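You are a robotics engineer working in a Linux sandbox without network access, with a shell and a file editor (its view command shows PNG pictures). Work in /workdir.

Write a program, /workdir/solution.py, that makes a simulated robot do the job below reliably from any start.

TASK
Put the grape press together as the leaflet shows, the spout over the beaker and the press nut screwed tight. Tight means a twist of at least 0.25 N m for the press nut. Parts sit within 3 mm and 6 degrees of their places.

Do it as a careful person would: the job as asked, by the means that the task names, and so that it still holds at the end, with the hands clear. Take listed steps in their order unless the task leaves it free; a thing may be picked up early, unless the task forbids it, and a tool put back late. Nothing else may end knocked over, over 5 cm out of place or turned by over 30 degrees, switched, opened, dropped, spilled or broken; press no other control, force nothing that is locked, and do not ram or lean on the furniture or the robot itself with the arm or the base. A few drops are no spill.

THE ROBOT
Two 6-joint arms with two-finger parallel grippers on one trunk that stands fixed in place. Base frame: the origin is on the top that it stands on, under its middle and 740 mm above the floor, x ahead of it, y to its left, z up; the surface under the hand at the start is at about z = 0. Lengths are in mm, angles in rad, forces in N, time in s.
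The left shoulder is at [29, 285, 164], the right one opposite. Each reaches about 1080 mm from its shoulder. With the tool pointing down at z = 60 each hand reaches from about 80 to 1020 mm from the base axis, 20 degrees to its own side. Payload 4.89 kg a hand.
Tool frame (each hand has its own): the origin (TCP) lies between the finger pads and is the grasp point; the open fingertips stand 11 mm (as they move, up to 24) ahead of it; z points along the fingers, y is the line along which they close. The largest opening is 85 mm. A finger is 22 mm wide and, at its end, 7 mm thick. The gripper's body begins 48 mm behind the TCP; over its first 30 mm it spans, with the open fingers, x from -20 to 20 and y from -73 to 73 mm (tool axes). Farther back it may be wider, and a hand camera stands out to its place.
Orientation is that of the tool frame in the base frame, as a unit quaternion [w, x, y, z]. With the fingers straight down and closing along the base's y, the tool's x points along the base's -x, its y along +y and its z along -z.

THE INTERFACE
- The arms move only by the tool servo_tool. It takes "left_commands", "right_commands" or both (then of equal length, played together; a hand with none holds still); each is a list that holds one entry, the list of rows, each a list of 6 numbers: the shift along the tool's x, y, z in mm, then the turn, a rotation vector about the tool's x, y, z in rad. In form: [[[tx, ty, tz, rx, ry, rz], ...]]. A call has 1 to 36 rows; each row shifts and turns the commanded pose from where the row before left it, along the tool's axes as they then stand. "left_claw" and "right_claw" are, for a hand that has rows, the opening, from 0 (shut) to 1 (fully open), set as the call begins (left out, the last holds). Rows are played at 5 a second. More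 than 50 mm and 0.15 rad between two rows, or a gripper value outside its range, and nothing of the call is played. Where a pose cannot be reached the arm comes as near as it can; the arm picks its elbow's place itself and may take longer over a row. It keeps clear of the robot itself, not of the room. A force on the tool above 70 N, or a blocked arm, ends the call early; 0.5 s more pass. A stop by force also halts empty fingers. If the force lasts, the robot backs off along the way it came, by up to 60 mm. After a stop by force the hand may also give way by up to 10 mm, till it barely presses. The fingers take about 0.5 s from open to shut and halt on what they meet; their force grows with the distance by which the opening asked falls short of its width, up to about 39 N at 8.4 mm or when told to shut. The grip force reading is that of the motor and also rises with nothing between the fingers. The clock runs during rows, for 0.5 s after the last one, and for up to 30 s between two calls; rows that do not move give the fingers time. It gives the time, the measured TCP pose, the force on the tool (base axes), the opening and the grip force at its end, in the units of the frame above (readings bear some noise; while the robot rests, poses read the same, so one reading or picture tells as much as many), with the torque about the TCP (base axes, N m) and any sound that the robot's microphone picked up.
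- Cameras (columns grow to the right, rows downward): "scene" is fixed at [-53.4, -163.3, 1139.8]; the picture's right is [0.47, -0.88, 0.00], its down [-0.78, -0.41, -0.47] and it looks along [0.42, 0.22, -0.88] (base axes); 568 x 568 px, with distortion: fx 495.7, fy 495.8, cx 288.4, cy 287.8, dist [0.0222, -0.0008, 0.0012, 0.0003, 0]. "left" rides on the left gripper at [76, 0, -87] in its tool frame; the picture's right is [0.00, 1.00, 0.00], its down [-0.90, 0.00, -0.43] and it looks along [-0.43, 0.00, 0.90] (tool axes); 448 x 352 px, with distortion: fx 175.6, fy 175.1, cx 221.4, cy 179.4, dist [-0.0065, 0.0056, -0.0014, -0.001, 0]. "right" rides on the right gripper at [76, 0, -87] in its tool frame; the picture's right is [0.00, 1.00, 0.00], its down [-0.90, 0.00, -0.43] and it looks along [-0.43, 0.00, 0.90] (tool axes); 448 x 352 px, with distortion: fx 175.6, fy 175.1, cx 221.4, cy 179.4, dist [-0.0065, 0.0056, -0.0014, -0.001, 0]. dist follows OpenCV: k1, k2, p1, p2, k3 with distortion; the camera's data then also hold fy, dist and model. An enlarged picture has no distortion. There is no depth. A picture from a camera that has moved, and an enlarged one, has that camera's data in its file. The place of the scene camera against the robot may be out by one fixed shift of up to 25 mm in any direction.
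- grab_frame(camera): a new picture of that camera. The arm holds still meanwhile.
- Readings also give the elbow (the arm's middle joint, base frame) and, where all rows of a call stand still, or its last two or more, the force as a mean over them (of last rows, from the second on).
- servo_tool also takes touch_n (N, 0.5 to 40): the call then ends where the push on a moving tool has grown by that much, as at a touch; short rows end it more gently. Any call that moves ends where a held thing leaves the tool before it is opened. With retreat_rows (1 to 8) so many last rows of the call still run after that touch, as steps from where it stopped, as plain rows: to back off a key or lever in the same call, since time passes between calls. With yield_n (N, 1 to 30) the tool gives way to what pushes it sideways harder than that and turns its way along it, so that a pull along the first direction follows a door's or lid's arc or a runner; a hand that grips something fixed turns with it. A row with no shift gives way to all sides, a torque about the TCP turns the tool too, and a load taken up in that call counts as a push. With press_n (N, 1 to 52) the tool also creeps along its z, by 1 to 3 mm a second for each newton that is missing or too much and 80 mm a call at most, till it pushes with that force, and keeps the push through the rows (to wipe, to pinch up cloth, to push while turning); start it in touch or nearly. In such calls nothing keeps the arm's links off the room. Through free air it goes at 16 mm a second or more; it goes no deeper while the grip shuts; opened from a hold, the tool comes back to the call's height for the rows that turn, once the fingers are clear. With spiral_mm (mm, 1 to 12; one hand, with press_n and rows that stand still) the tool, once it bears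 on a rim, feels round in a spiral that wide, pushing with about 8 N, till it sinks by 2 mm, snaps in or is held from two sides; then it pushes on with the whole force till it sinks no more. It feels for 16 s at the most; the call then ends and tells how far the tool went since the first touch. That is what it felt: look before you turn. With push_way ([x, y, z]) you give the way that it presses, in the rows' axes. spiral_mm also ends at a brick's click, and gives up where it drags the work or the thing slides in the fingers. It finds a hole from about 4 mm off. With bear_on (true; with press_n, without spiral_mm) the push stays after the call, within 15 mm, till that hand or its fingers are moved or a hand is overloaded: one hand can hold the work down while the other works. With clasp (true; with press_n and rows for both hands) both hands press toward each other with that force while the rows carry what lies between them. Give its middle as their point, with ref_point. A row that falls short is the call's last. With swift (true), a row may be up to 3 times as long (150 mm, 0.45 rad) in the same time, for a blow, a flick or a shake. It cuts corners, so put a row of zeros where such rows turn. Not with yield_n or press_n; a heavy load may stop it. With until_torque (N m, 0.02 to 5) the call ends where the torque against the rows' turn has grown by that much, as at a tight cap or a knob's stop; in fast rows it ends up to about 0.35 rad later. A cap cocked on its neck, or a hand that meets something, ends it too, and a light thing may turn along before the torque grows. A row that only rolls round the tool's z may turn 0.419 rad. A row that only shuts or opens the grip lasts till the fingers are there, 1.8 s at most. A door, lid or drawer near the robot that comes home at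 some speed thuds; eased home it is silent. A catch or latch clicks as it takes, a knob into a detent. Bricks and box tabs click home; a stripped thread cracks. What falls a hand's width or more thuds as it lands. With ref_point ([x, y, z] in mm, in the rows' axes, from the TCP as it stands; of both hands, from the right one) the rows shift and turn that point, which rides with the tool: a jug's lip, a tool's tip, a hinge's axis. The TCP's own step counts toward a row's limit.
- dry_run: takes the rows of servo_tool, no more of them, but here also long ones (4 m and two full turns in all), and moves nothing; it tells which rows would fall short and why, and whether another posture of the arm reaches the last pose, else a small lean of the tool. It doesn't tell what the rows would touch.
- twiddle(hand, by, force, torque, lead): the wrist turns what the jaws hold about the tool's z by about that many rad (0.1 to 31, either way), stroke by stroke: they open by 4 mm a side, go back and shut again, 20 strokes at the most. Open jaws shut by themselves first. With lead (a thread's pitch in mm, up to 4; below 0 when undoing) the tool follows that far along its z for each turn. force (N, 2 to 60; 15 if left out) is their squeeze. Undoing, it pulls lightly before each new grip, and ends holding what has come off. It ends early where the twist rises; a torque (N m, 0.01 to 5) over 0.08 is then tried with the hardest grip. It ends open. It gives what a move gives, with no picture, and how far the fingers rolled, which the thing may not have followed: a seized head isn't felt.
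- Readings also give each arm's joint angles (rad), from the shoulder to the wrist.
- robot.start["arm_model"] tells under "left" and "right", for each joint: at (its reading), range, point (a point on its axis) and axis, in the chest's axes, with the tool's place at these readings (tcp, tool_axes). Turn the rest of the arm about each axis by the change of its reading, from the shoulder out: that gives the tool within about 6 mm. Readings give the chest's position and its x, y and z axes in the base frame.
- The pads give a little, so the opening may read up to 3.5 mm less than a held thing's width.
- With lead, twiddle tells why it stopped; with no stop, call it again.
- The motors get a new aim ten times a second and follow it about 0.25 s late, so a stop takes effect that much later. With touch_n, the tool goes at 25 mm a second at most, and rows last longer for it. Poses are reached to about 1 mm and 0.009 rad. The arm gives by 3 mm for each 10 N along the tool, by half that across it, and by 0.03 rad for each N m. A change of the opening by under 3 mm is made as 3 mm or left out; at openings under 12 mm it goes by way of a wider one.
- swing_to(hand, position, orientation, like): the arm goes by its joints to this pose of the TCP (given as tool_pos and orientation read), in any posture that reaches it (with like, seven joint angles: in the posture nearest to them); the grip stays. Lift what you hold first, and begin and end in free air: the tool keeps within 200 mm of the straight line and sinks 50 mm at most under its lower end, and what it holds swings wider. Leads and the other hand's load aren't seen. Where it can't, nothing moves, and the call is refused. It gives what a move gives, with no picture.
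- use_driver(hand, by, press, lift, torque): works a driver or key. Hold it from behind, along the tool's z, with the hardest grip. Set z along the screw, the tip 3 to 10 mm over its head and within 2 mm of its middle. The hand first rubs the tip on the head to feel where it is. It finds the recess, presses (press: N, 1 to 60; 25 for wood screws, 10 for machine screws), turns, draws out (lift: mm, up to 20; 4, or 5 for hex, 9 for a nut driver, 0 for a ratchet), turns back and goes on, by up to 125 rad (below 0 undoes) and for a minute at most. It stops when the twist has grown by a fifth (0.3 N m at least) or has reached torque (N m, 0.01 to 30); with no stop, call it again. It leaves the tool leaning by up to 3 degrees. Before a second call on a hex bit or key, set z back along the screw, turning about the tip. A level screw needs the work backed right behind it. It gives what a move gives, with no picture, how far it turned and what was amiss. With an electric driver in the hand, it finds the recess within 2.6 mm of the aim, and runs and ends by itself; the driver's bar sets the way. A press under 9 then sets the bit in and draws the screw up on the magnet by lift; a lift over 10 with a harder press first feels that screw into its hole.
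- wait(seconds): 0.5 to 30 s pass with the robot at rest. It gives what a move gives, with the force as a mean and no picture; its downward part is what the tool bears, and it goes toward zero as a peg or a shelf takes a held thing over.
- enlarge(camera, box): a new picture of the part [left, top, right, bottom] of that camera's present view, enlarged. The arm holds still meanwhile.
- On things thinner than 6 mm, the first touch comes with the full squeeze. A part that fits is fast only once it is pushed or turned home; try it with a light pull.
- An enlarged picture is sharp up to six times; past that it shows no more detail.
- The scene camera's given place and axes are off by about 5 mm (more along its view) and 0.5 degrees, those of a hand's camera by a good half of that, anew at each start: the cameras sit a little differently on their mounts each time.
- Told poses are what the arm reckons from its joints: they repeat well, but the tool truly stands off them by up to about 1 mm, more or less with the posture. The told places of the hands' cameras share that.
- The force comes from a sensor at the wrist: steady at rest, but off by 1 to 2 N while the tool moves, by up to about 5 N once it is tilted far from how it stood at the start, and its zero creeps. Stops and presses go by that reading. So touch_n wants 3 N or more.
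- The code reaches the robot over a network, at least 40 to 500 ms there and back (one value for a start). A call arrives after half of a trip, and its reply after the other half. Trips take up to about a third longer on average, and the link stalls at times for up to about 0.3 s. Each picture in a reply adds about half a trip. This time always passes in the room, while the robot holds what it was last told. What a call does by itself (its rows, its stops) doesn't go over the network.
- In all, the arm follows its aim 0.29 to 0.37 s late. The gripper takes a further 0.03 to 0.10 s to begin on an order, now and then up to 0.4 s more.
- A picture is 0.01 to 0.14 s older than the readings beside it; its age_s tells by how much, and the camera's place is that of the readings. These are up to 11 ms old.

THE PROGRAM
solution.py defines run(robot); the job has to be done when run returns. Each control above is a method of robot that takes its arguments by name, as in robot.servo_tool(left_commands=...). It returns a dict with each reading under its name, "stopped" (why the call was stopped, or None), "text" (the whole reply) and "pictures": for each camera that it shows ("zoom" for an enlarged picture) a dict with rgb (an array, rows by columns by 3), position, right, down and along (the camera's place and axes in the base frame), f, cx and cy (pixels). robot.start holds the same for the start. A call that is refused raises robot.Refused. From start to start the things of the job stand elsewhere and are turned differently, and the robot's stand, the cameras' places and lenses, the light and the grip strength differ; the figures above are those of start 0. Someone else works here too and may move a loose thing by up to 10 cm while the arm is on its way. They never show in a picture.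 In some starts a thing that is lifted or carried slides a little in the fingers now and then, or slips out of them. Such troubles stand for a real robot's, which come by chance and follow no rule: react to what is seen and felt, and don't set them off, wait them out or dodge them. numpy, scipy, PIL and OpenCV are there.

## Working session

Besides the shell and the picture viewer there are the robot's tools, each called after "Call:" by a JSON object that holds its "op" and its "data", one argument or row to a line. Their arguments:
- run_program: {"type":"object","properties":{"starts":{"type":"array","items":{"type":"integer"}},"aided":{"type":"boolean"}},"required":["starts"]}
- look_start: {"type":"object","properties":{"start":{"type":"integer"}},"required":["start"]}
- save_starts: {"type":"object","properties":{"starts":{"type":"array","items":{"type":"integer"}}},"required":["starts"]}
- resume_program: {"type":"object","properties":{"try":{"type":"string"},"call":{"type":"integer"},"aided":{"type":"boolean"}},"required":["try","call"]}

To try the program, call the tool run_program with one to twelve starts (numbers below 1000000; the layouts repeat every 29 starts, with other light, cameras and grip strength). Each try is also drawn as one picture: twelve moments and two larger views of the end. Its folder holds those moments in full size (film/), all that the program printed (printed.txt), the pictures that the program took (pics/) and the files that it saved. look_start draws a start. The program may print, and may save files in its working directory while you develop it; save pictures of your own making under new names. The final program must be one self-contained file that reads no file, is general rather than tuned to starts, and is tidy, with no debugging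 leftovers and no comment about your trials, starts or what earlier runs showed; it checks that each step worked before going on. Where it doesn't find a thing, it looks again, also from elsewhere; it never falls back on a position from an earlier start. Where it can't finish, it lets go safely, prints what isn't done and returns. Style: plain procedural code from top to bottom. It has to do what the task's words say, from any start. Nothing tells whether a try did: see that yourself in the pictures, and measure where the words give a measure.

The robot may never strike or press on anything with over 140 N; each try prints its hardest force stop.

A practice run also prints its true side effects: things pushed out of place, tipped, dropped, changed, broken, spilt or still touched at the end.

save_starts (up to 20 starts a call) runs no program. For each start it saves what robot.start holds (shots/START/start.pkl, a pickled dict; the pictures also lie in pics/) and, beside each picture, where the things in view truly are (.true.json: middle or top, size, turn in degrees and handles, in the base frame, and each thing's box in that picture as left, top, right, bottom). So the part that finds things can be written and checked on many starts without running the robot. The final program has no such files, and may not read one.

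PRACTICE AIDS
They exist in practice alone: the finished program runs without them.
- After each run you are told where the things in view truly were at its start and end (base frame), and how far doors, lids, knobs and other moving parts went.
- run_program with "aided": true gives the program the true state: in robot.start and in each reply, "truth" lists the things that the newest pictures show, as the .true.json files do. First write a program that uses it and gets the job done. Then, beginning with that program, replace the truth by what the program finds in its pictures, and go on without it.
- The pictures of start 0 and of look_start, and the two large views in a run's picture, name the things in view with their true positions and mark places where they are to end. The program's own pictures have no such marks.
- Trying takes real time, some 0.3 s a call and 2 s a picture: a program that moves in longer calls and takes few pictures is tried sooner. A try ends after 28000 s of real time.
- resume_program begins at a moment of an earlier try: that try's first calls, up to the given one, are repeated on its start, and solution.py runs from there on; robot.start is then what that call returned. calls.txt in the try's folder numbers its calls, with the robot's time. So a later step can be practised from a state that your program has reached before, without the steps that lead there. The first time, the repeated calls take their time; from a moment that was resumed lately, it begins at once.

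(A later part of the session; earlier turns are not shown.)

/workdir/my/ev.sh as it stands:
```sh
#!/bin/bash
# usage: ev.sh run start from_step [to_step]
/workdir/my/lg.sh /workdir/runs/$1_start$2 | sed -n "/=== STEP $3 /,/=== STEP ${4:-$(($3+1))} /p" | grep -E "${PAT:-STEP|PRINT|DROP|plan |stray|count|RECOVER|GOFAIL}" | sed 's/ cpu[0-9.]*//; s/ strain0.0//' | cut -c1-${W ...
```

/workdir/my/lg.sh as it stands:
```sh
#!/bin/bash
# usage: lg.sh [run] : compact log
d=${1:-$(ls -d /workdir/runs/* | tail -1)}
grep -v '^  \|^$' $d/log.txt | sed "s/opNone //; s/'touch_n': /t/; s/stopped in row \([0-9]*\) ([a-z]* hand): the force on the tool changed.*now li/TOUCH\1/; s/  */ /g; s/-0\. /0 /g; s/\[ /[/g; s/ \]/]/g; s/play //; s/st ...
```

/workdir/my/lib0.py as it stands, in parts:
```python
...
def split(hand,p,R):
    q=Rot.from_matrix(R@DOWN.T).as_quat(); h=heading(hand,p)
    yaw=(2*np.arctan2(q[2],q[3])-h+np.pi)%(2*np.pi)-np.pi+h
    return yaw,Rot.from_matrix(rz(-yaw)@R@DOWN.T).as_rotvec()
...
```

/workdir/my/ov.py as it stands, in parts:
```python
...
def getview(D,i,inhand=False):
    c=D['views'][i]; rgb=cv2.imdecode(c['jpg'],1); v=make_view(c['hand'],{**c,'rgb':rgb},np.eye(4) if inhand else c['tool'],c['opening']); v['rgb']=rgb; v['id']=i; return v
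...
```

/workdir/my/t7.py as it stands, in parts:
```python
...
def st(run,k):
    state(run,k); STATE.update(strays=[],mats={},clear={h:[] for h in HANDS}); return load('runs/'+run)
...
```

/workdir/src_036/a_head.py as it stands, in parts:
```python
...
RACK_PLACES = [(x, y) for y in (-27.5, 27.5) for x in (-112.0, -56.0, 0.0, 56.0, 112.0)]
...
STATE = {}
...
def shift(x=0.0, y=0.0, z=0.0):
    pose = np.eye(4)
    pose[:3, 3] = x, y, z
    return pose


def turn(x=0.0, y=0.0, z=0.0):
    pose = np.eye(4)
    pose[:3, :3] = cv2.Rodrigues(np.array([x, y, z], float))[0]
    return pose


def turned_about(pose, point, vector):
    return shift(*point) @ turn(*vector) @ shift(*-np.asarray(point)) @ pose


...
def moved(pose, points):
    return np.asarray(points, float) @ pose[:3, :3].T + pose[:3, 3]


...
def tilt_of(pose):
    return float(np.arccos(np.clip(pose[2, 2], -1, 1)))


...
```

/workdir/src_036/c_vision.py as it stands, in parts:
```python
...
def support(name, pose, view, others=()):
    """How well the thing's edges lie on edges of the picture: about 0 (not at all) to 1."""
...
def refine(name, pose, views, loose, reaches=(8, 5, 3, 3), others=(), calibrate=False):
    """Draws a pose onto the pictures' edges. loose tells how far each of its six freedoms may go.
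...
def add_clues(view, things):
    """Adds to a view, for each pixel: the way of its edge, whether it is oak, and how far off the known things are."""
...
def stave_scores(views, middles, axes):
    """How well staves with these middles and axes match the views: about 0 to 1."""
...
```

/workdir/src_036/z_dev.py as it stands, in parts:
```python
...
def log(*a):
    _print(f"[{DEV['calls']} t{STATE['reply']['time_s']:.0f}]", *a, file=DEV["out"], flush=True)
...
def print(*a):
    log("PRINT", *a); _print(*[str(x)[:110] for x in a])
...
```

```bash
cd /workdir && W=185 my/ev.sh 036 41 4 14 | grep -v "^\[[0-9]* t[0-9]*\] stray#" | grep -v "plan right stave c[0-5]\.\|STEP" | tail -42
```

```text
[702 t965] plan right stave c6.0 dry2 at[423.1 -97.7 126.6] z[0. 0. -1.] roll2.0 put[422. 97.7 191.6] z[0. 0. -1.] roll-1.4
[714 t993] GOFAIL from [434.4 105.4 315.1] rv[-157.3 86.7 0.7] via [array([434.6, 105.8, 219.6])] at [433.8 105.1 300.5] rv[157.4 -86.8 -0.9] [0.74, 0.337, 0.0, 1.288, 1.618, 1.564, -1.
[714 t993] PRINT stave: the right hand cannot reach that far
[714 t993] RECOVER right stave load 8.9 [433.8 105.1 300.5] from [424.2 -98. 13.6]
[743 t1035] count 0 fitted 6 v 189 1111111100
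[762 t1058] stray_near [441. -165.7] [442.9 -163.2 64.2] tilt147 wide-0.55 [0.62, 0.56, 0.33]
[764 t1058] plan right stave c7.7 dry2 at[429.3 -194.9 116.9] z[0.2 0.5 -0.8] roll-1.2 put[422. 97.7 191.6] z[0. 0. -1.] roll1.8
[767 t1064] PRINT stave: the stave is no longer where it was
[767 t1064] RECOVER right stave 20.0 [428.6 -194.6 166.8] from None
[787 t1089] count 0 fitted 6 v 204 1111121110
[807 t1113] stray_near [442.9 -163.2] [439.7 -165.3 59.2] tilt141 wide0.63 [0.85, 0.68, 0.84]
[809 t1113] plan right stave STOPGAP w26 tilt0.0 c7.2 dry2 at[425.5 -201.4 107.] z[0. 0.7 -0.8] roll0.0 put[315. -163.5 125.5] z[-0.3 -0.1 -1.] roll-0.1
[813 t1139] PRINT stave: the fingers met something beside the stave
[813 t1139] RECOVER right stave 36.6 [422.3 -213.8 123.5] from None
[833 t1164] count 0 fitted 6 v 219 1110111200
[853 t1188] stray_near [439.7 -165.3] [405.5 -160.6 32.] tilt76 wide0.17 [0.78, 0.76, 0.76]
[855 t1188] plan right stave STOPGAP w26 tilt0.0 c10.9 dry2 at[381.5 -173.6 47.8] z[-0.3 -0.4 -0.9] roll-0.0 put[253.4 -144.7 41.6] z[0.7 -0.4 -0.7] roll1.7
[889 t1246] count 0 fitted 6 v 234 1111121200
[908 t1268] stray_near [272.7 -155.8] [273.2 -156.1 63.4] tilt180 wide-0.00 [0.88, 0.88, 0.85]
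[910 t1268] plan right stave c7.3 dry2 at[273.3 -156.3 126.4] z[0 0. -1.] roll-0.5 put[422. 97.7 191.6] z[0. 0. -1.] roll-1.4
[921 t1290] GOFAIL from [433.1 106.2 315.4] rv[-157.3 86.6 -0.2] via [array([434.6, 105.8, 219.6])] at [433. 105.9 300.8] rv[157.3 -86.7 0.4] [0.745, 0.337, 0.0, 1.29, 1.623, 1.574, -1.
[921 t1290] PRINT stave: the right hand cannot reach that far
[921 t1290] RECOVER right stave load 8.9 [433. 105.9 300.8] from [273.4 -156.2 13.4]
[948 t1327] count 0 fitted 6 v 249 1111111200
[967 t1350] stray_near [273.9 -156.] [274.6 -155.4 63.7] tilt0 wide-0.00 [0.83, 0.84, 0.87]
[969 t1350] plan right stave STOPGAP w26 tilt0.0 c6.0 dry2 at[274.6 -155.4 125.7] z[0 0. -1.] roll1.0 put[334.2 -216.5 126.] z[0. 0. -1.] roll0.3
[1003 t1421] count 0 fitted 6 v 264 2111011200
[1022 t1444] stray_near [334.2 -216.5] [333.2 -217. 63.9] tilt0 wide0.00 [0.88, 0.86, 0.79]
[1024 t1444] plan right stave c7.5 dry2 at[333.2 -217.1 126.9] z[0. 0. -1.] roll-1.3 put[422. 97.7 191.6] z[0. 0. -1.] roll1.8
[1034 t1465] GOFAIL from [434.6 105.1 312.9] rv[-86.2 -157.9 0] via [array([434.6, 105.8, 219.6])] at [433.5 104.2 298.9] rv[-86.1 -157.9 1.1] [0.744, 0.339, 0.0, 1.29, 1.618, 1.573, 1.
[1034 t1465] PRINT stave: the right hand cannot reach that far
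[1034 t1465] RECOVER right stave load 8.9 [433.5 104.2 298.9] from [333.2 -217.1 13.8]
[1061 t1506] count 0 fitted 6 v 279 1011111200
[1080 t1528] stray_near [333.4 -217.2] [333.2 -217.5 63.7] tilt0 wide-0.00 [0.88, 0.84, 0.79]
[1082 t1528] plan right stave STOPGAP w9 tilt0.0 c6.1 dry2 at[333.2 -217.4 126.7] z[0. 0 -1.] roll1.8 put[264.2 -147.5 127.] z[0. 0. -1.] roll0.0
[1118 t1602] count 0 fitted 6 v 294 1111101200
[1137 t1625] stray_near [264.2 -147.5] [261.8 -148.9 62.6] tilt180 wide-0.00 [0.92, 0.8, 0.92]
[1139 t1625] plan right stave STOPGAP w26 tilt0.0 c6.1 dry2 at[261.7 -149. 124.6] z[0. 0. -1.] roll-1.5 put[331.9 -204.2 126.] z[0. 0. -1.] roll-0.2
[1173 t1698] count 0 fitted 6 v 309 1110111200
[1192 t1720] stray_near [331.9 -204.2] [331. -204.3 64.1] tilt0 wide-0.00 [0.78, 0.86, 0.83]
[1194 t1720] plan right stave STOPGAP w9 tilt0.0 c6.2 dry2 at[330.7 -204.4 127.1] z[0. 0. -1.] roll1.3 put[257.3 -141.6 127.] z[0. 0. -1.] roll0.6
[1212 t1774] PRINT Stopped: the stave could not be put in its place. Not done: stave, stave, stave, stave, hoop, plate, block, block, washer, nut.
```

```bash
cd /workdir && F='^\[[0-9]* t[0-9]*\] stray#\|plan right stave c[0-5]\.\|RECOVER\|dropped for'; W=150 my/ev.sh 036 50 8 14 | grep -v "$F" | tail -45 | sed 's/^\[[0-9]* t[0-9]*\] //'
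```

```text
plan right stave STOPGAP w0 tilt1.6 c24.6 dry2 at[469.2 -163.5 49.1] z[0 0 -1.] roll-1.3 put[469.2 -363.5 49.1] z[0 0 -1.] roll-1.7
PRINT stave: the fingers missed the stave
count 0 fitted 8 v 279 1310212131
stray_near [469.2 -163.5] [469.4 -163.8 21.1] tilt88 wide-0.43 [0.52, 0.47, 0.61]
PRINT stave: neither hand can take it
count 0 fitted 8 v 296 1321112121
stray_near [469.4 -163.8] [469.2 -163.2 19.9] tilt91 wide0.37 [0.55, 0.55, 0.77]
PRINT stave: neither hand can take it
count 0 fitted 8 v 313 1210102121
stray_near [469.2 -163.2] [469.2 -163.4 20.6] tilt91 wide-0.36 [0.62, 0.4, 0.62]
plan right stave STOPGAP w0 tilt1.6 c23.8 dry2 at[469.2 -163.4 49.1] z[0 0. -1.] roll1.9 put[470. -383.4 49.1] z[0 0. -1.] roll1.3
GOFAIL from [469.1 -164.2 99.4] rv[127.4 127. 0.] via [array([469.2, -163.4, 69.1])] at [464.8 -164.4 90.1] rv[126.5 126.5 0.7] [0.286, 0
PRINT stave: the right hand cannot reach that far
count 0 fitted 8 v 327 1311112122
stray_near [469.2 -163.4] [467.9 -162.7 19.] tilt89 wide0.23 [0.71, 0.58, 0.55]
PRINT stave: neither hand can take it
count 0 fitted 8 v 341 1311212122
stray_near [467.9 -162.7] [467.4 -162.8 20.5] tilt90 wide-0.36 [0.68, 0.47, 0.58]
PRINT stave: neither hand can take it
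count 0 fitted 8 v 361 1310212122
stray_near [467.4 -162.8] [467.4 -162.9 20.8] tilt91 wide-0.37 [0.68, 0.42, 0.62]
PRINT stave: neither hand can take it
count 0 fitted 8 v 375 1311112122
stray_near [467.4 -162.9] [467.5 -162.8 20.4] tilt91 wide-0.37 [0.71, 0.42, 0.63]
plan right stave STOPGAP w0 tilt1.6 c25.8 dry2 at[467.5 -162.8 48.9] z[0 0. -1.] roll-1.3 put[469.4 -382.8 48.9] z[0 0. -1.] roll-1.8
GOFAIL from [467.4 -163. 98.7] rv[127.7 -126.8 0.] via [array([467.5, -162.8, 68.9])] at [462.7 -162.9 90.1] rv[-127.4 126. -2.2] [0.291,
PRINT stave: the right hand cannot reach that far
count 0 fitted 8 v 389 1211112122
stray_near [467.5 -162.8] [464.3 -161.6 19.7] tilt91 wide0.36 [0.7, 0.46, 0.7]
plan right stave STOPGAP w0 tilt1.6 c27.7 dry2 at[464.3 -161.6 48.2] z[0 0 -1.] roll1.9 put[467.3 -361.5 48.2] z[0 0 -1.] roll1.4
GOFAIL from [464.5 -161.9 98.4] rv[-126.2 -128.2 -0.4] via [array([464.3, -161.6, 68.2])] at [460.3 -162.4 88.2] rv[125.6 127.4 1.3] [0.2
PRINT stave: the right hand cannot reach that far
count 0 fitted 8 v 406 2111212122
stray_near [464.3 -161.6] [459.2 -160.8 29.4] tilt90 wide-0.72 [0.6, 0.28, 0.62]
PRINT stave: neither hand can take it
count 0 fitted 8 v 423 2111212132
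stray_near [459.2 -160.8] [461. -161.6 20.6] tilt90 wide0.08 [0.75, 0.76, 0.39]
PRINT stave: neither hand can take it
count 0 fitted 8 v 437 2111212232
stray_near [461. -161.6] [459.5 -160.9 29.3] tilt89 wide0.74 [0.58, 0.3, 0.52]
PRINT stave: neither hand can take it
count 0 fitted 8 v 451 2111212121
stray_near [459.5 -160.9] [459.5 -160.8 28.] tilt90 wide0.72 [0.61, 0.3, 0.53]
PRINT stave: neither hand can take it
PRINT Stopped: the stave could not be put in its place. Not done: stave, stave, hoop, plate, block, block, washer, nut.
```

```bash
cd /workdir && F='^\[[0-9]* t[0-9]*\] stray#\|plan right stave c[0-5]\.\|RECOVER\|dropped for'; W=150 my/ev.sh 036 30 4 14 | grep -v "$F" | head -32 | sed 's/^\[[0-9]* t[0-9]*\] //'; echo; W=150 my/ev.sh 036 56 4 14 | grep "DROP\|GOFAIL\|STEP\|stray_near" | tail -22 | sed 's/^\[[0-9]* t[0-9]*\] //'
```

```text
=== STEP 4 stave 0
=== STEP 5 stave 1
DROP stave row 9 of 35 [493.1 -204.9 280.7]
count 8 fitted 1 v 88 2277676665
stray_near [479.8 -184.6] [561.1 -216.6 24.8] tilt111 wide-0.22 [0.71, 0.64, 0.85]
plan right stave STOPGAP w26 tilt0.0 c12.3 dry3 at[576.6 -211.6 43.1] z[-0.2 0.2 -1.] roll-0.5 put[342.2 -143.2 56.1] z[0.5 -0.8 -0.3] roll
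count 8 fitted 1 v 103 2176666776
stray_near [353.8 -163.3] [383.9 -211.7 18.5] tilt90 wide0.00 [0.78, 0.8, 0.76]
plan right stave STOPGAP w26 tilt0.0 c9.8 dry2 at[372.2 -192.3 40.7] z[0.3 -0.6 -0.7] roll1.8 put[317.1 -205.6 86.6] z[-0.4 -0.7 -0.7] roll
count 8 fitted 1 v 118 2176666776
stray_near [305.9 -224.9] [305.3 -225. 63.5] tilt0 wide0.00 [0.85, 0.83, 0.83]
=== STEP 6 stave 2
=== STEP 7 stave 3
=== STEP 8 stave 4
=== STEP 9 stave 5
=== STEP 10 stave 6
=== STEP 11 stave 7
DROP stave row 19 of 28 [424.7 37.8 354.2]
count 2 fitted 7 v 169 2221212166
stray_near [419. 69.9] None [0.28, 0.55, 0.25]
stray_near (450, 40) None [0.4, 0.29, 0.63]
stray_near (450, 220) None [0.4, 0.29, 0.63]
stray_near (260, 40) None [0.4, 0.29, 0.63]
stray_near (450, -140) None [0.4, 0.29, 0.63]
stray_near (260, 220) None [0.4, 0.29, 0.63]
stray_near (260, -140) [485.2 -236.5 84.8] tilt91 wide0.91 [0.5, 0.22, 0.52]
plan right stave STOPGAP w9 tilt0.0 c9.7 dry2 at[477. -239. 103.1] z[0.4 -0.5 -0.8] roll-1.1 put[336.4 -153.1 62.7] z[0.7 -0.4 -0.5] roll1
PRINT stave: the fingers missed the stave
count 2 fitted 7 v 262 2111112176
=== STEP 12 stave 8
DROP stave row 5 of 22 [451. -79.4 283.3]
count 0 fitted 8 v 276 2221212121

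=== STEP 9 stave 5
DROP stave row 6 of 15 [446.3 -132.9 285.6]
stray_near [502.9 -157.] [504.1 -152.5 35.5] tilt91 wide0.00 [0.76, 0.77, 0.83]
GOFAIL from [481.8 -132.6 108.7] rv[58. 152.7 -8.9] via [array([482.1, -133.3, 77.9])] at [481.5 -132.2 97.8] rv[58.1 153. -10.4] [0.473,
=== STEP 10 stave 6
stray_near [504.1 -152.5] [504.1 -152.7 34.3] tilt90 wide-0.02 [0.69, 0.79, 0.55]
GOFAIL from [488.3 -136. 107.5] rv[48.7 131.9 -20.3] via [array([487.9, -137.3, 75.6])] at [486.9 -133.9 100.2] rv[48.8 131.8 -18.3] [0.6
GOFAIL from [486.9 -133.9 100.2] rv[48.8 131.8 -18.3] via [array([486.9, -133.9, 130.2])] at [487.2 -133.9 100.6] rv[48.7 132. -18.8] [0.
stray_near [504.1 -152.7] [603.1 -127. 11.1] tilt86 wide-0.18 [0.69, 0.65, 0.69]
GOFAIL from [597. -106.3 58.5] rv[62.9 134.7 -30.2] via [array([597. , -106.3, 300.9])] at [596.9 -106.2 211.5] rv[62.9 134.7 -30.2] [0.5
stray_near [597.1 -106.1] [554.6 -126.3 14.4] tilt88 wide-0.11 [0.57, 0.69, 0.76]
stray_near [331.3 -155.5] [331.1 -155.1 64.1] tilt0 wide0.00 [0.87, 0.86, 0.86]
=== STEP 11 stave 7
stray_near [433. 101.1] None [0.1, 0.12, 0.12]
stray_near (450, 40) [571.1 -145.2 3.7] tilt90 wide-0.00 [0.8, 0.74, 0.76]
stray_near [329.7 -152.6] [329.2 -153.3 64.3] tilt180 wide-0.00 [0.93, 0.92, 0.89]
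=== STEP 12 stave 8
stray_near [407.4 119.7] None [0.28, 0.23, 0.29]
stray_near (450, 40) [503.5 -86. 64.7] tilt6 wide-0.00 [0.75, 0.66, 0.81]
=== STEP 13 stave 9
stray_near [374. 120.5] None [0.09, 0.16, 0.13]
stray_near (450, 40) [449.7 -142.4 64.5] tilt6 wide0.00 [0.78, 0.67, 0.63]
```

```bash
cd /workdir && cat my/mv.py; cat my/ov.py | head -40; grep -h "count\|fit#.* rack\|fit#.* bars" runs/036_start50/log.txt | cut -c1-130 | sed -n '1,40p' | grep -B2 "count" | tail -24
```

```text
# usage: mv.py prefix cols scale start:item ... (item = fit id or vN)
import sys
exec(open('/workdir/my/ov.py').read().split("if __name__")[0])
ims=[]; cache={}
for a in sys.argv[4:]:
    s,it=a.split(':'); d=f'/workdir/runs/{sys.argv[1]}_start{s}'
    if d not in cache: cache={d:load(d)}
    D=cache[d]
    for it in it.split(','):
      if it[0]=='v':
        im=getview(D,int(it[1:]))['rgb']; cv2.putText(im,f'{s} {it}',(4,16),0,0.55,(255,255,0),1,cv2.LINE_AA); ims.append(im); continue
      F,vs=fitviews(D,int(it))
      ims+=[overlay(v,F['name'],F['pose'],F['others'],txt=f"{s} #{it} v{v['id']} {F['name']} {F['score']:.2f}") for v in vs]
sheet(ims,int(sys.argv[2]),float(sys.argv[3]))
# usage: ov.py run_dir cols scale fit ids... (vN = raw view N)
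import sys,glob,pickle
exec(''.join(open(f).read() for f in sorted(glob.glob('/workdir/src/[a-y]_*.py'))))
np.set_printoptions(precision=2,suppress=True,linewidth=200)
def load(d): return pickle.load(open(d+'/dev.pkl','rb'))
def getview(D,i,inhand=False):
    c=D['views'][i]; rgb=cv2.imdecode(c['jpg'],1); v=make_view(c['hand'],{**c,'rgb':rgb},np.eye(4) if inhand else c['tool'],c['opening']); v['rgb']=rgb; v['id']=i; return v
def overlay(view,name,pose,others=(),im=None,txt=''):
    im=view['rgb'].copy() if im is None else im
    P,W=seen_edges(name,pose,view,others)
    if len(P):
      for u,v in project(view,moved(pose,P)): cv2.circle(im,(int(round(u*16)),int(round(v*16))),9,(0,255,0),-1,cv2.LINE_AA,4)
    cv2.putText(im,txt,(4,16),0,0.55,(255,255,0),1,cv2.LINE_AA); return im
def sheet(ims,cols=4,scale=1,out='/workdir/my/v.png'):
    ims=list(ims)
    while len(ims)%cols: ims.append(0*ims[0])
    im=np.vstack([np.hstack(ims[i:i+cols]) for i in range(0,len(ims),cols)])[...,::-1]
    cv2.imwrite(out,cv2.resize(im,None,fx=scale,fy=scale,interpolation=cv2.INTER_AREA if scale<1 else cv2.INTER_CUBIC))
def fitviews(D,k):
    F=D['fits'][k]; STATE['mount']=dict(F['mount']); return F,[getview(D,i,F['inhand']) for i in F['views']]
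if __name__=='__main__':
    D=load(sys.argv[1]); ims=[]
    for a in sys.argv[4:]:
        if a[0]=='v':
            im=getview(D,int(a[1:]))['rgb']; cv2.putText(im,a,(4,16),0,0.55,(255,255,0),1,cv2.LINE_AA); ims.append(im); continue
        F,vs=fitviews(D,int(a))
        ims+=[overlay(v,F['name'],F['pose'],F['others'],txt=f"#{a} v{v['id']} {F['name']} {F['score']:.2f}") for v in vs]
    sheet(ims,int(sys.argv[2]),float(sys.argv[3]))
[504 t766] fit#82 rack v[137] s0.50 [ 466.5 -211.4   12.9] tilt0.1 d[-13.4  -0.3  -1.1] rv[-0.1 -0.   7.8]
[504 t766] fit#83 bars v[137] s0.77 [ 466.7 -211.1   14. ] tilt0.0 d[-13.1  -0.4   0. ] rv[-0.  -0.   7.9]
[513 t777] count 3 fitted 4 v 138 0321216626
[561 t862] fit#89 rack v[152] s0.54 [ 465.5 -210.9   13.2] tilt0.1 d[-10.8 -11.9  -0.8] rv[-0.1 -0.   7.8]
[561 t862] fit#90 bars v[152] s0.83 [ 465.7 -211.    14. ] tilt0.0 d[-10.8 -12.1   0. ] rv[-0.  -0.   7.8]
[570 t874] count 3 fitted 4 v 153 1311216636
[644 t994] fit#102 rack v[173] s0.50 [ 466.2 -210.9   13. ] tilt0.2 d[-11.7  -9.6  -1. ] rv[-0.2 -0.   7.7]
[644 t994] fit#103 bars v[173] s0.87 [ 466.5 -210.8   13.9] tilt0.0 d[-11.6  -9.9  -0.1] rv[-0.  -0.   7.8]
[653 t1006] count 2 fitted 5 v 174 1310112726
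[751 t1158] fit#121 rack v[200] s0.49 [ 466.8 -211.4   12.9] tilt0.2 d[-10.7 -10.7  -1.1] rv[-0.2 -0.   7.7]
[751 t1158] fit#122 bars v[200] s0.93 [ 467.2 -211.4   13.8] tilt0.0 d[-10.7 -11.1  -0.2] rv[-0.  -0.   7.8]
[760 t1170] count 0 fitted 7 v 201 1311212121
[809 t1255] fit#128 rack v[215] s0.50 [ 466.5 -211.1   12.9] tilt0.3 d[-11.8  -9.2  -1.1] rv[-0.3 -0.   7.7]
[809 t1255] fit#129 bars v[215] s0.94 [ 466.9 -211.1   13.9] tilt0.0 d[-11.8  -9.6  -0.1] rv[-0.  -0.   7.8]
[818 t1267] count 0 fitted 7 v 216 2311212122
[865 t1337] fit#138 rack v[232] s0.49 [ 466.3 -210.6   12.9] tilt0.3 d[-12.   -8.7  -1.1] rv[-0.3 -0.   7.6]
[865 t1337] fit#139 bars v[232] s0.94 [ 466.6 -210.6   14. ] tilt0.0 d[-12.  -9.  -0.] rv[-0.  -0.   7.7]
[874 t1349] count 0 fitted 8 v 233 1310212122
[960 t1472] fit#150 rack v[264] s0.49 [ 466.3 -211.1   13. ] tilt0.2 d[-7.5 -8.7 -1. ] rv[-0.2 -0.   7.8]
[960 t1472] fit#151 bars v[264] s0.94 [ 466.8 -211.1   13.9] tilt0.0 d[-7.4 -9.2 -0.1] rv[-0.  -0.   7.9]
[969 t1484] count 0 fitted 8 v 265 1310212121
[1009 t1546] fit#156 rack v[278] s0.49 [ 465.5 -210.3   12.9] tilt0.2 d[-10.7  -8.   -1.1] rv[-0.2 -0.   7.7]
[1009 t1546] fit#157 bars v[278] s0.94 [ 465.8 -210.5   13.8] tilt0.0 d[-10.8  -8.3  -0.2] rv[-0.  -0.   7.8]
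[1018 t1558] count 0 fitted 8 v 279 1310212131
```

```bash
cd /workdir && python3 my/mv.py 036 4 0.85 50:v138,v139,v140,v281 41:v189,v190,v191,v199 30:v169,v170,v276,v277
```

```text
(no output)
```

View /workdir/my/v.png

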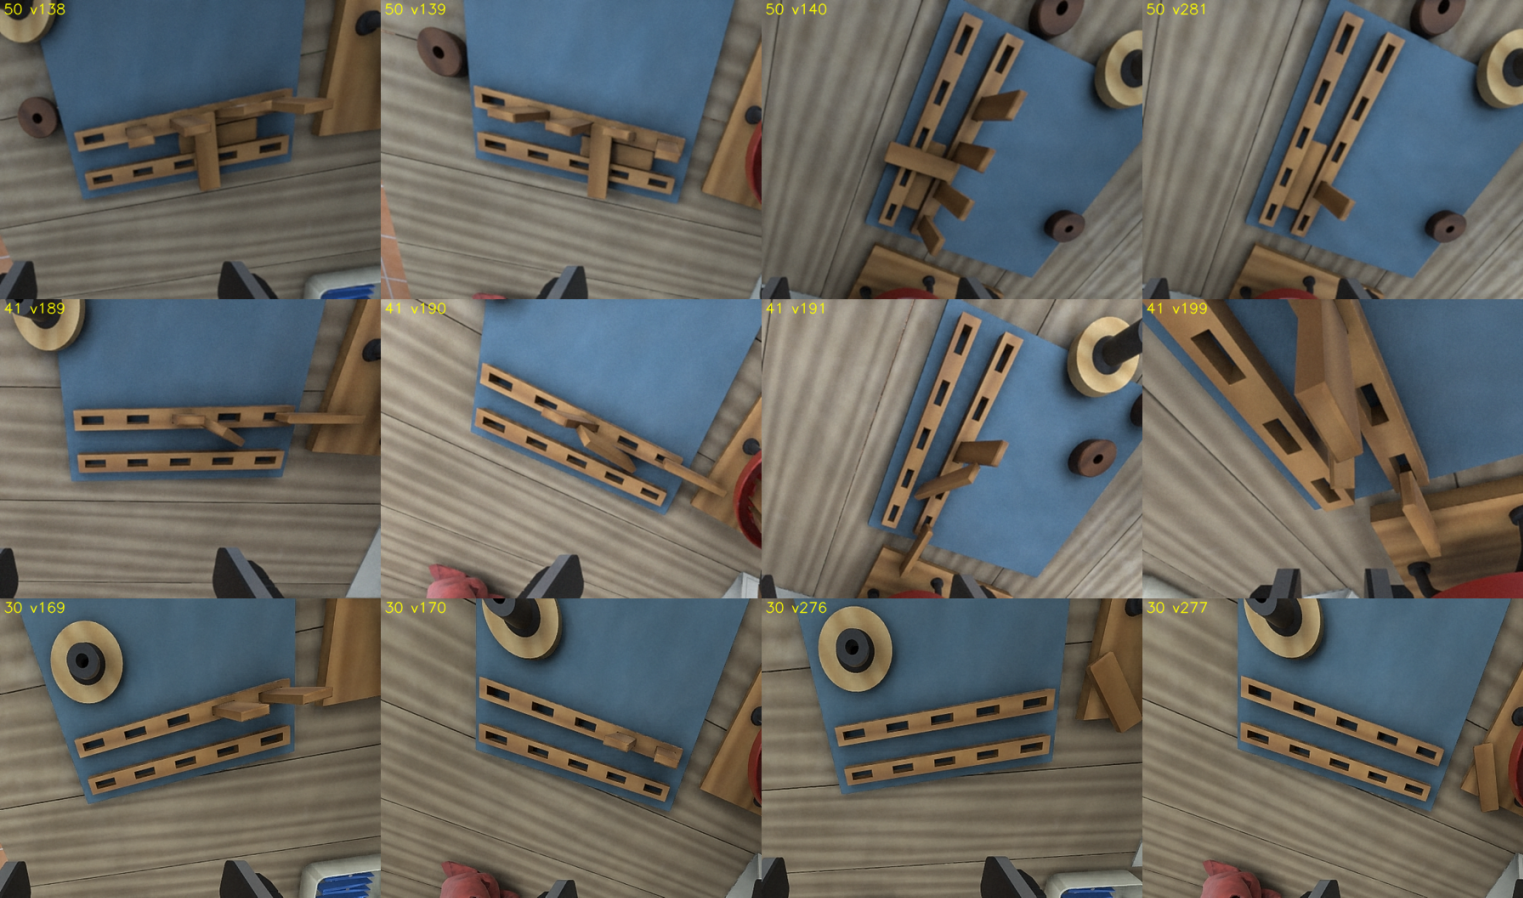

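```bash
cd /workdir && for d in runs/03[0-9]_start*; do grep -h -A1 "PRINT.*left the tool" $d/log.txt 2>/dev/null | grep RECOVER | sed "s/^.*RECOVER/$(basename $d)/; s/  */ /g" ; done | cut -c1-110; W=150 my/ev.sh 036 30 12 14 | grep "stray_near\|PRINT" | sed 's/^\[[0-9]* t[0-9]*\] //' | head -8
```

```text
030_start34 left pan lost [406.6 -23.8 242.4] from [403.7 269.1 51.8]
031_start68 left pan lost [358.5 486.4 74.4] from [358.3 486.5 49. ]
031_start75 left beaker [224. 133. 287.6] from [434.7 305.1 54.4]
031_start78 right strainer lost [ 330.5 -129.1 164. ] from [ 331.2 -129.1 43.2]
031_start78 right washer [243. 314.5 70.5] from [242.5 315.3 45.1]
031_start78 left nut lost [356.5 235.1 73.2] from [356.8 235.2 48.2]
031_start78 left nut lost [348. 225.5 73.9] from [347.4 225. 48.5]
031_start81 right strainer lost [ 219.2 -138.2 217.3] from [ 202.5 -170.8 43. ]
031_start81 right strainer lost [ 209.2 -158.4 68.6] from [ 209.1 -158.6 43.3]
031_start81 right stave lost [ 407.5 -169.2 365. ] from [ 453. -309.9 126.8]
031_start86 right washer [247.8 355.6 70.8] from [247.8 355.7 45.5]
031_start86 left nut lost [318.4 264. 236.8] from [318.9 263.9 47.6]
033_start100 right stave load 0.0 [426.4 -17.7 326.7] from [ 519. -155.9 13.4]
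033_start100 right stave load 0.0 [ 514.6 -199.4 236.9] from [ 519.2 -101.4 22.6]
033_start100 right stave load 0.0 [ 538. -177.2 224.7] from [535.3 -78.3 15.8]
033_start68 left pan load 0.0 [356.1 486.9 280.2] from [424.1 448.3 14.5]
033_start68 right stave load 0.0 [ 458.5 -274.6 274. ] from [ 458.6 -275.4 13.3]
033_start75 right strainer load 0.0 [285.1 -69.9 136.6] from [294.3 -75. 14.1]
033_start75 left nut load 0.0 [287.3 290.2 136.4] from [283.8 289.5 14.9]
033_start83 right stave load 0.0 [ 389.9 -180.5 307.1] from [ 495.1 -421.6 13.5]
035_start33 right strainer load 0.0 [ 327.9 -127.8 137.7] from [ 338.2 -130.7 14.1]
035_start33 right strainer load 0.0 [ 330.9 -121.8 137.6] from [ 338.7 -129.6 14.1]
035_start33 left nut load 0.0 [362.2 258.4 135.7] from [363.4 258.8 15.7]
036_start16 right strainer load 0.0 [ 327.9 -122.5 137.6] from [ 333.4 -131.4 13.9]
036_start16 left stave load 0.0 [ 329.9 -127.9 176.7] from [369.5 42.8 97.2]
036_start30 left beaker load 0.0 [495.7 219.6 277.1] from [496.1 220.3 13.5]
036_start30 left pan load 0.0 [370.9 454.6 270.6] from [433.5 409.3 14.5]
036_start47 left beaker load 22.1 [459.7 247.6 173.6] from [458.2 247.9 13.8]
036_start47 right stave load 0.0 [389.6 -69.1 270.3] from [ 359.7 -155.8 13.8]
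036_start47 right stave load 0.0 [ 439.2 -153.6 151.9] from [ 439.9 -154.2 13.8]
036_start56 left pan load 0.0 [368.9 355.2 70.8] from [431.7 401.9 13.9]
036_start56 right stave load 0.0 [ 596.9 -106.2 211.5] from [ 633. -167.1 5. ]
PRINT stave: dropped for a test
stray_near [485.2 -236.5] None [0.24, 0.44, 0.32]
stray_near (450, -320) None [0.31, 0.4, 0.34]
stray_near (450, -140) [456.1 3.7 26.] tilt89 wide0.27 [0.59, 0.55, 0.48]
PRINT stave: neither hand can take it
stray_near [456.1 3.7] [456.3 2.8 24.8] tilt90 wide-0.04 [0.78, 0.73, 0.73]
PRINT stave: neither hand can take it
stray_near [456.3 2.8] [456. 2.6 22.4] tilt90 wide0.02 [0.59, 0.72, 0.76]
```

```bash
cd /workdir && cat > my/t13.py <<'E'
exec(open('/workdir/my/t7.py').read().split("if __name__")[0])
import re
# all counts in a run: leaning guesses
def count(D,vid,rackfit):
    F=D['fits'][rackfit]; STATE['mount']=dict(F['mount']); rack=F['pose']; views=[getview(D,vid+i) for i in range(3)]; bars=[('bars',rack)]; out=[]
    for place in RACK_PLACES:
        slot=rack@shift(*place)
        guesses=[turned_about(slot,moved(slot,(0,0,9)),slot[:3,:3]@[x,y,0]) for x in np.arange(-0.1,0.11,0.025) for y in (0,-0.03,0.03)]
        sc=[np.mean([support('stave',g,v,bars) for v in views]) for g in guesses]
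        pose=refine('stave',guesses[int(np.argmax(sc))],views,(0.9,0.9,0.3,0.01,0.01,0.005),(4,3,3),bars)
        out.append(f"{np.median([support('stave',pose,v,bars) for v in views])*100:.0f}/{np.degrees(tilt_of(pose)):.0f}")
    return ' '.join(out)
for run,sel in (('036_start50',(138,174,233)),('036_start41',(189,)),('036_start16',(81,148)),('036_start56',None)):
    D=st(run,4); L=open(f'runs/{run}/log.txt').read()
    for m in list(re.finditer(r'fit#(\d+) bars[^\n]*\n(?:[^\n]*\n){0,4}?[^\n]*count (\d+) fitted (\d+) v (\d+) (\d+)',L))[:None if sel else 4]:
        if sel is None or int(m[4]) in sel:
            t=time.time(); print(run,m[4],m[5],count(D,int(m[4]),int(m[1])),round(time.time()-t,1))
E
python3 my/t13.py
```

```text
036_start50 138 0321216626 21/6 43/6 34/6 25/6 22/6 36/7 66/0 64/0 59/6 69/0 4.2
036_start50 174 1310112726 19/4 37/6 28/6 39/6 22/6 31/7 49/7 70/0 65/6 64/1 4.1
036_start50 233 1310212122 29/3 33/6 31/6 36/6 23/6 31/5 37/7 34/4 61/6 22/6 4.2
036_start41 189 1111111100 20/3 24/6 27/6 30/6 15/6 21/5 29/4 43/7 23/3 25/6 4.3
036_start16 81 2676567766 26/5 69/0 75/0 68/0 54/0 66/0 71/0 73/1 66/0 60/0 4.2
036_start16 148 2217566737 28/4 25/6 26/6 70/1 60/1 67/0 70/0 72/1 66/5 68/1 4.2
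036_start56 65 2776567676 24/3 70/0 75/0 66/0 59/1 67/0 73/0 67/0 72/1 65/0 4.2
036_start56 80 1676666666 20/4 69/0 75/0 66/0 60/0 69/0 69/0 70/0 70/0 68/0 4.2
036_start56 101 1376667777 22/3 37/6 77/0 66/0 63/0 67/0 72/0 73/0 76/0 71/0 4.4
036_start56 116 1376666667 23/4 35/6 77/1 67/0 65/0 69/1 71/1 70/1 67/1 75/0 4.3
```

```bash
cd /workdir && cat > my/t13.py <<'E'
exec(open('/workdir/my/t7.py').read().split("if __name__")[0])
import re
def count(D,vid,rackfit):
    F=D['fits'][rackfit]; STATE['mount']=dict(F['mount']); rack=F['pose']; views=[getview(D,vid+i) for i in range(3)]; bars=[('bars',rack)]; out=[]
    for v in views: add_clues(v,bars)
    for place in RACK_PLACES:
        G=np.array([rack@shift(place[0]+dx,place[1]+dy,9)@turn(x,y)@shift(z=41) for x in np.arange(-0.14,0.15,0.014) for y in np.arange(-0.09,0.1,0.03) for dx in (0,) for dy in (-1,0,1)])
        sc=stave_scores(views,G[:,:3,3],G[:,:3,:3]); pose=G[np.argmax(sc)]@shift(z=-50)
        pose=refine('stave',pose,views,(0.9,0.9,0.3,0.01,0.01,0.005),(4,3,3),bars)
        out.append(f"{sc.max()*100:2.0f}:{np.median([support('stave',pose,v,bars) for v in views])*100:2.0f}/{np.degrees(tilt_of(pose)):.0f}")
    return ' '.join(out)
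for run,sel in (('036_start50',(138,174,233)),('036_start41',(189,204)),('036_start16',(81,148)),('036_start56',None),('036_start47',None),('035_start30',None)):
    D=st(run,4); L=open(f'runs/{run}/log.txt').read()
    for m in list(re.finditer(r'fit#(\d+) bars[^\n]*\n(?:[^\n]*\n){0,4}?[^\n]*count (\d+) fitted (\d+) v (\d+) (\d+)',L))[:None if sel else 12:1 if sel else 4]:
        if sel is None or int(m[4]) in sel:
            t=time.time(); print(run[-2:],m[4],m[5],count(D,int(m[4]),int(m[1])),round(time.time()-t,1))
E
python3 my/t13.py
```

```text
50 138 0321216626  1:18/9  2:25/9  6:16/2 11:16/6  1:20/9  2:13/6 38:66/0 25:62/0 16:59/6 35:69/0 1.1
50 174 1310112726  1:22/9  2:24/9  7:17/5  7:18/2  2:23/7  2:16/6  5:33/5 24:69/1 15:62/7 22:65/1 1.1
50 233 1310212122  1:23/9  3:26/9  7:16/4  7:14/6  1:23/10  2:20/5  5:35/6  7:29/3 16:58/7  2:13/4 1.1
41 189 1111111100  1:22/10  2:30/10  2:14/3  2:34/7  1:22/9  1:24/10  3:30/7 31:60/9  8:24/2 17:24/7 1.1
41 204 1111121110  1:27/9  2:31/9  2:19/8  2:22/6  1:19/9  1:28/10  3:29/7 28:65/8  9:20/2 17:27/7 1.1
16 81 2676567766  1:22/9 40:69/0 36:73/1 39:68/0 33:54/0 34:67/0 23:70/1 27:73/1 27:66/0 24:60/0 1.1
16 148 2217566737  1:22/10  4:23/9  3:28/10 38:70/0 33:59/0 36:68/0 37:70/1 37:72/1 37:66/5 35:70/0 1.1
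56 65 2776567676  1:25/10 41:70/0 36:75/0 37:66/0 34:60/0 40:66/0 25:73/0 25:67/0 27:75/0 24:66/0 1.1
56 137 1317676666  1:25/10  2:32/4  2:23/7 39:72/0 34:61/0 41:70/0 35:69/0 26:68/0 27:70/0 24:65/0 1.0
56 203 1311367776  1:26/10  2:33/5  2:25/8  3:19/10 29:70/7 42:69/0 35:71/0 35:71/1 27:70/0 21:65/0 1.1
47 73 1376666767  1:17/8  2:39/5 39:75/0 36:68/0 32:62/0 34:66/0 35:68/0 30:72/0 26:66/0 26:72/0 1.1
47 144 1321216777  1:18/8  3:42/6  2:35/7  2:38/7  1:12/9  2:21/5 37:68/0 38:71/0 35:71/0 34:72/0 1.1
47 215 1321212166  1:24/10  2:30/9  3:25/9  2:24/10  1:17/9  2:18/5  4:31/3  4:29/10 39:63/0 36:67/0 1.1
30 108 0  1:16/10  3:28/8  3:34/9  4:22/6  8:21/3  2:28/7  5:20/6 34:66/0 30:73/0 30:62/0 1.1
30 186 0  1:28/7  3:26/9  3:27/10  2:35/9  2:12/9  1:12/9  4:40/5 34:69/0 38:71/0 36:68/6 1.1
30 267 0  1:27/9  3:27/9  5:23/5  5:25/9  1:23/9  2:21/6  4:26/2 21:32/4  6:15/10 37:71/6 1.2
```

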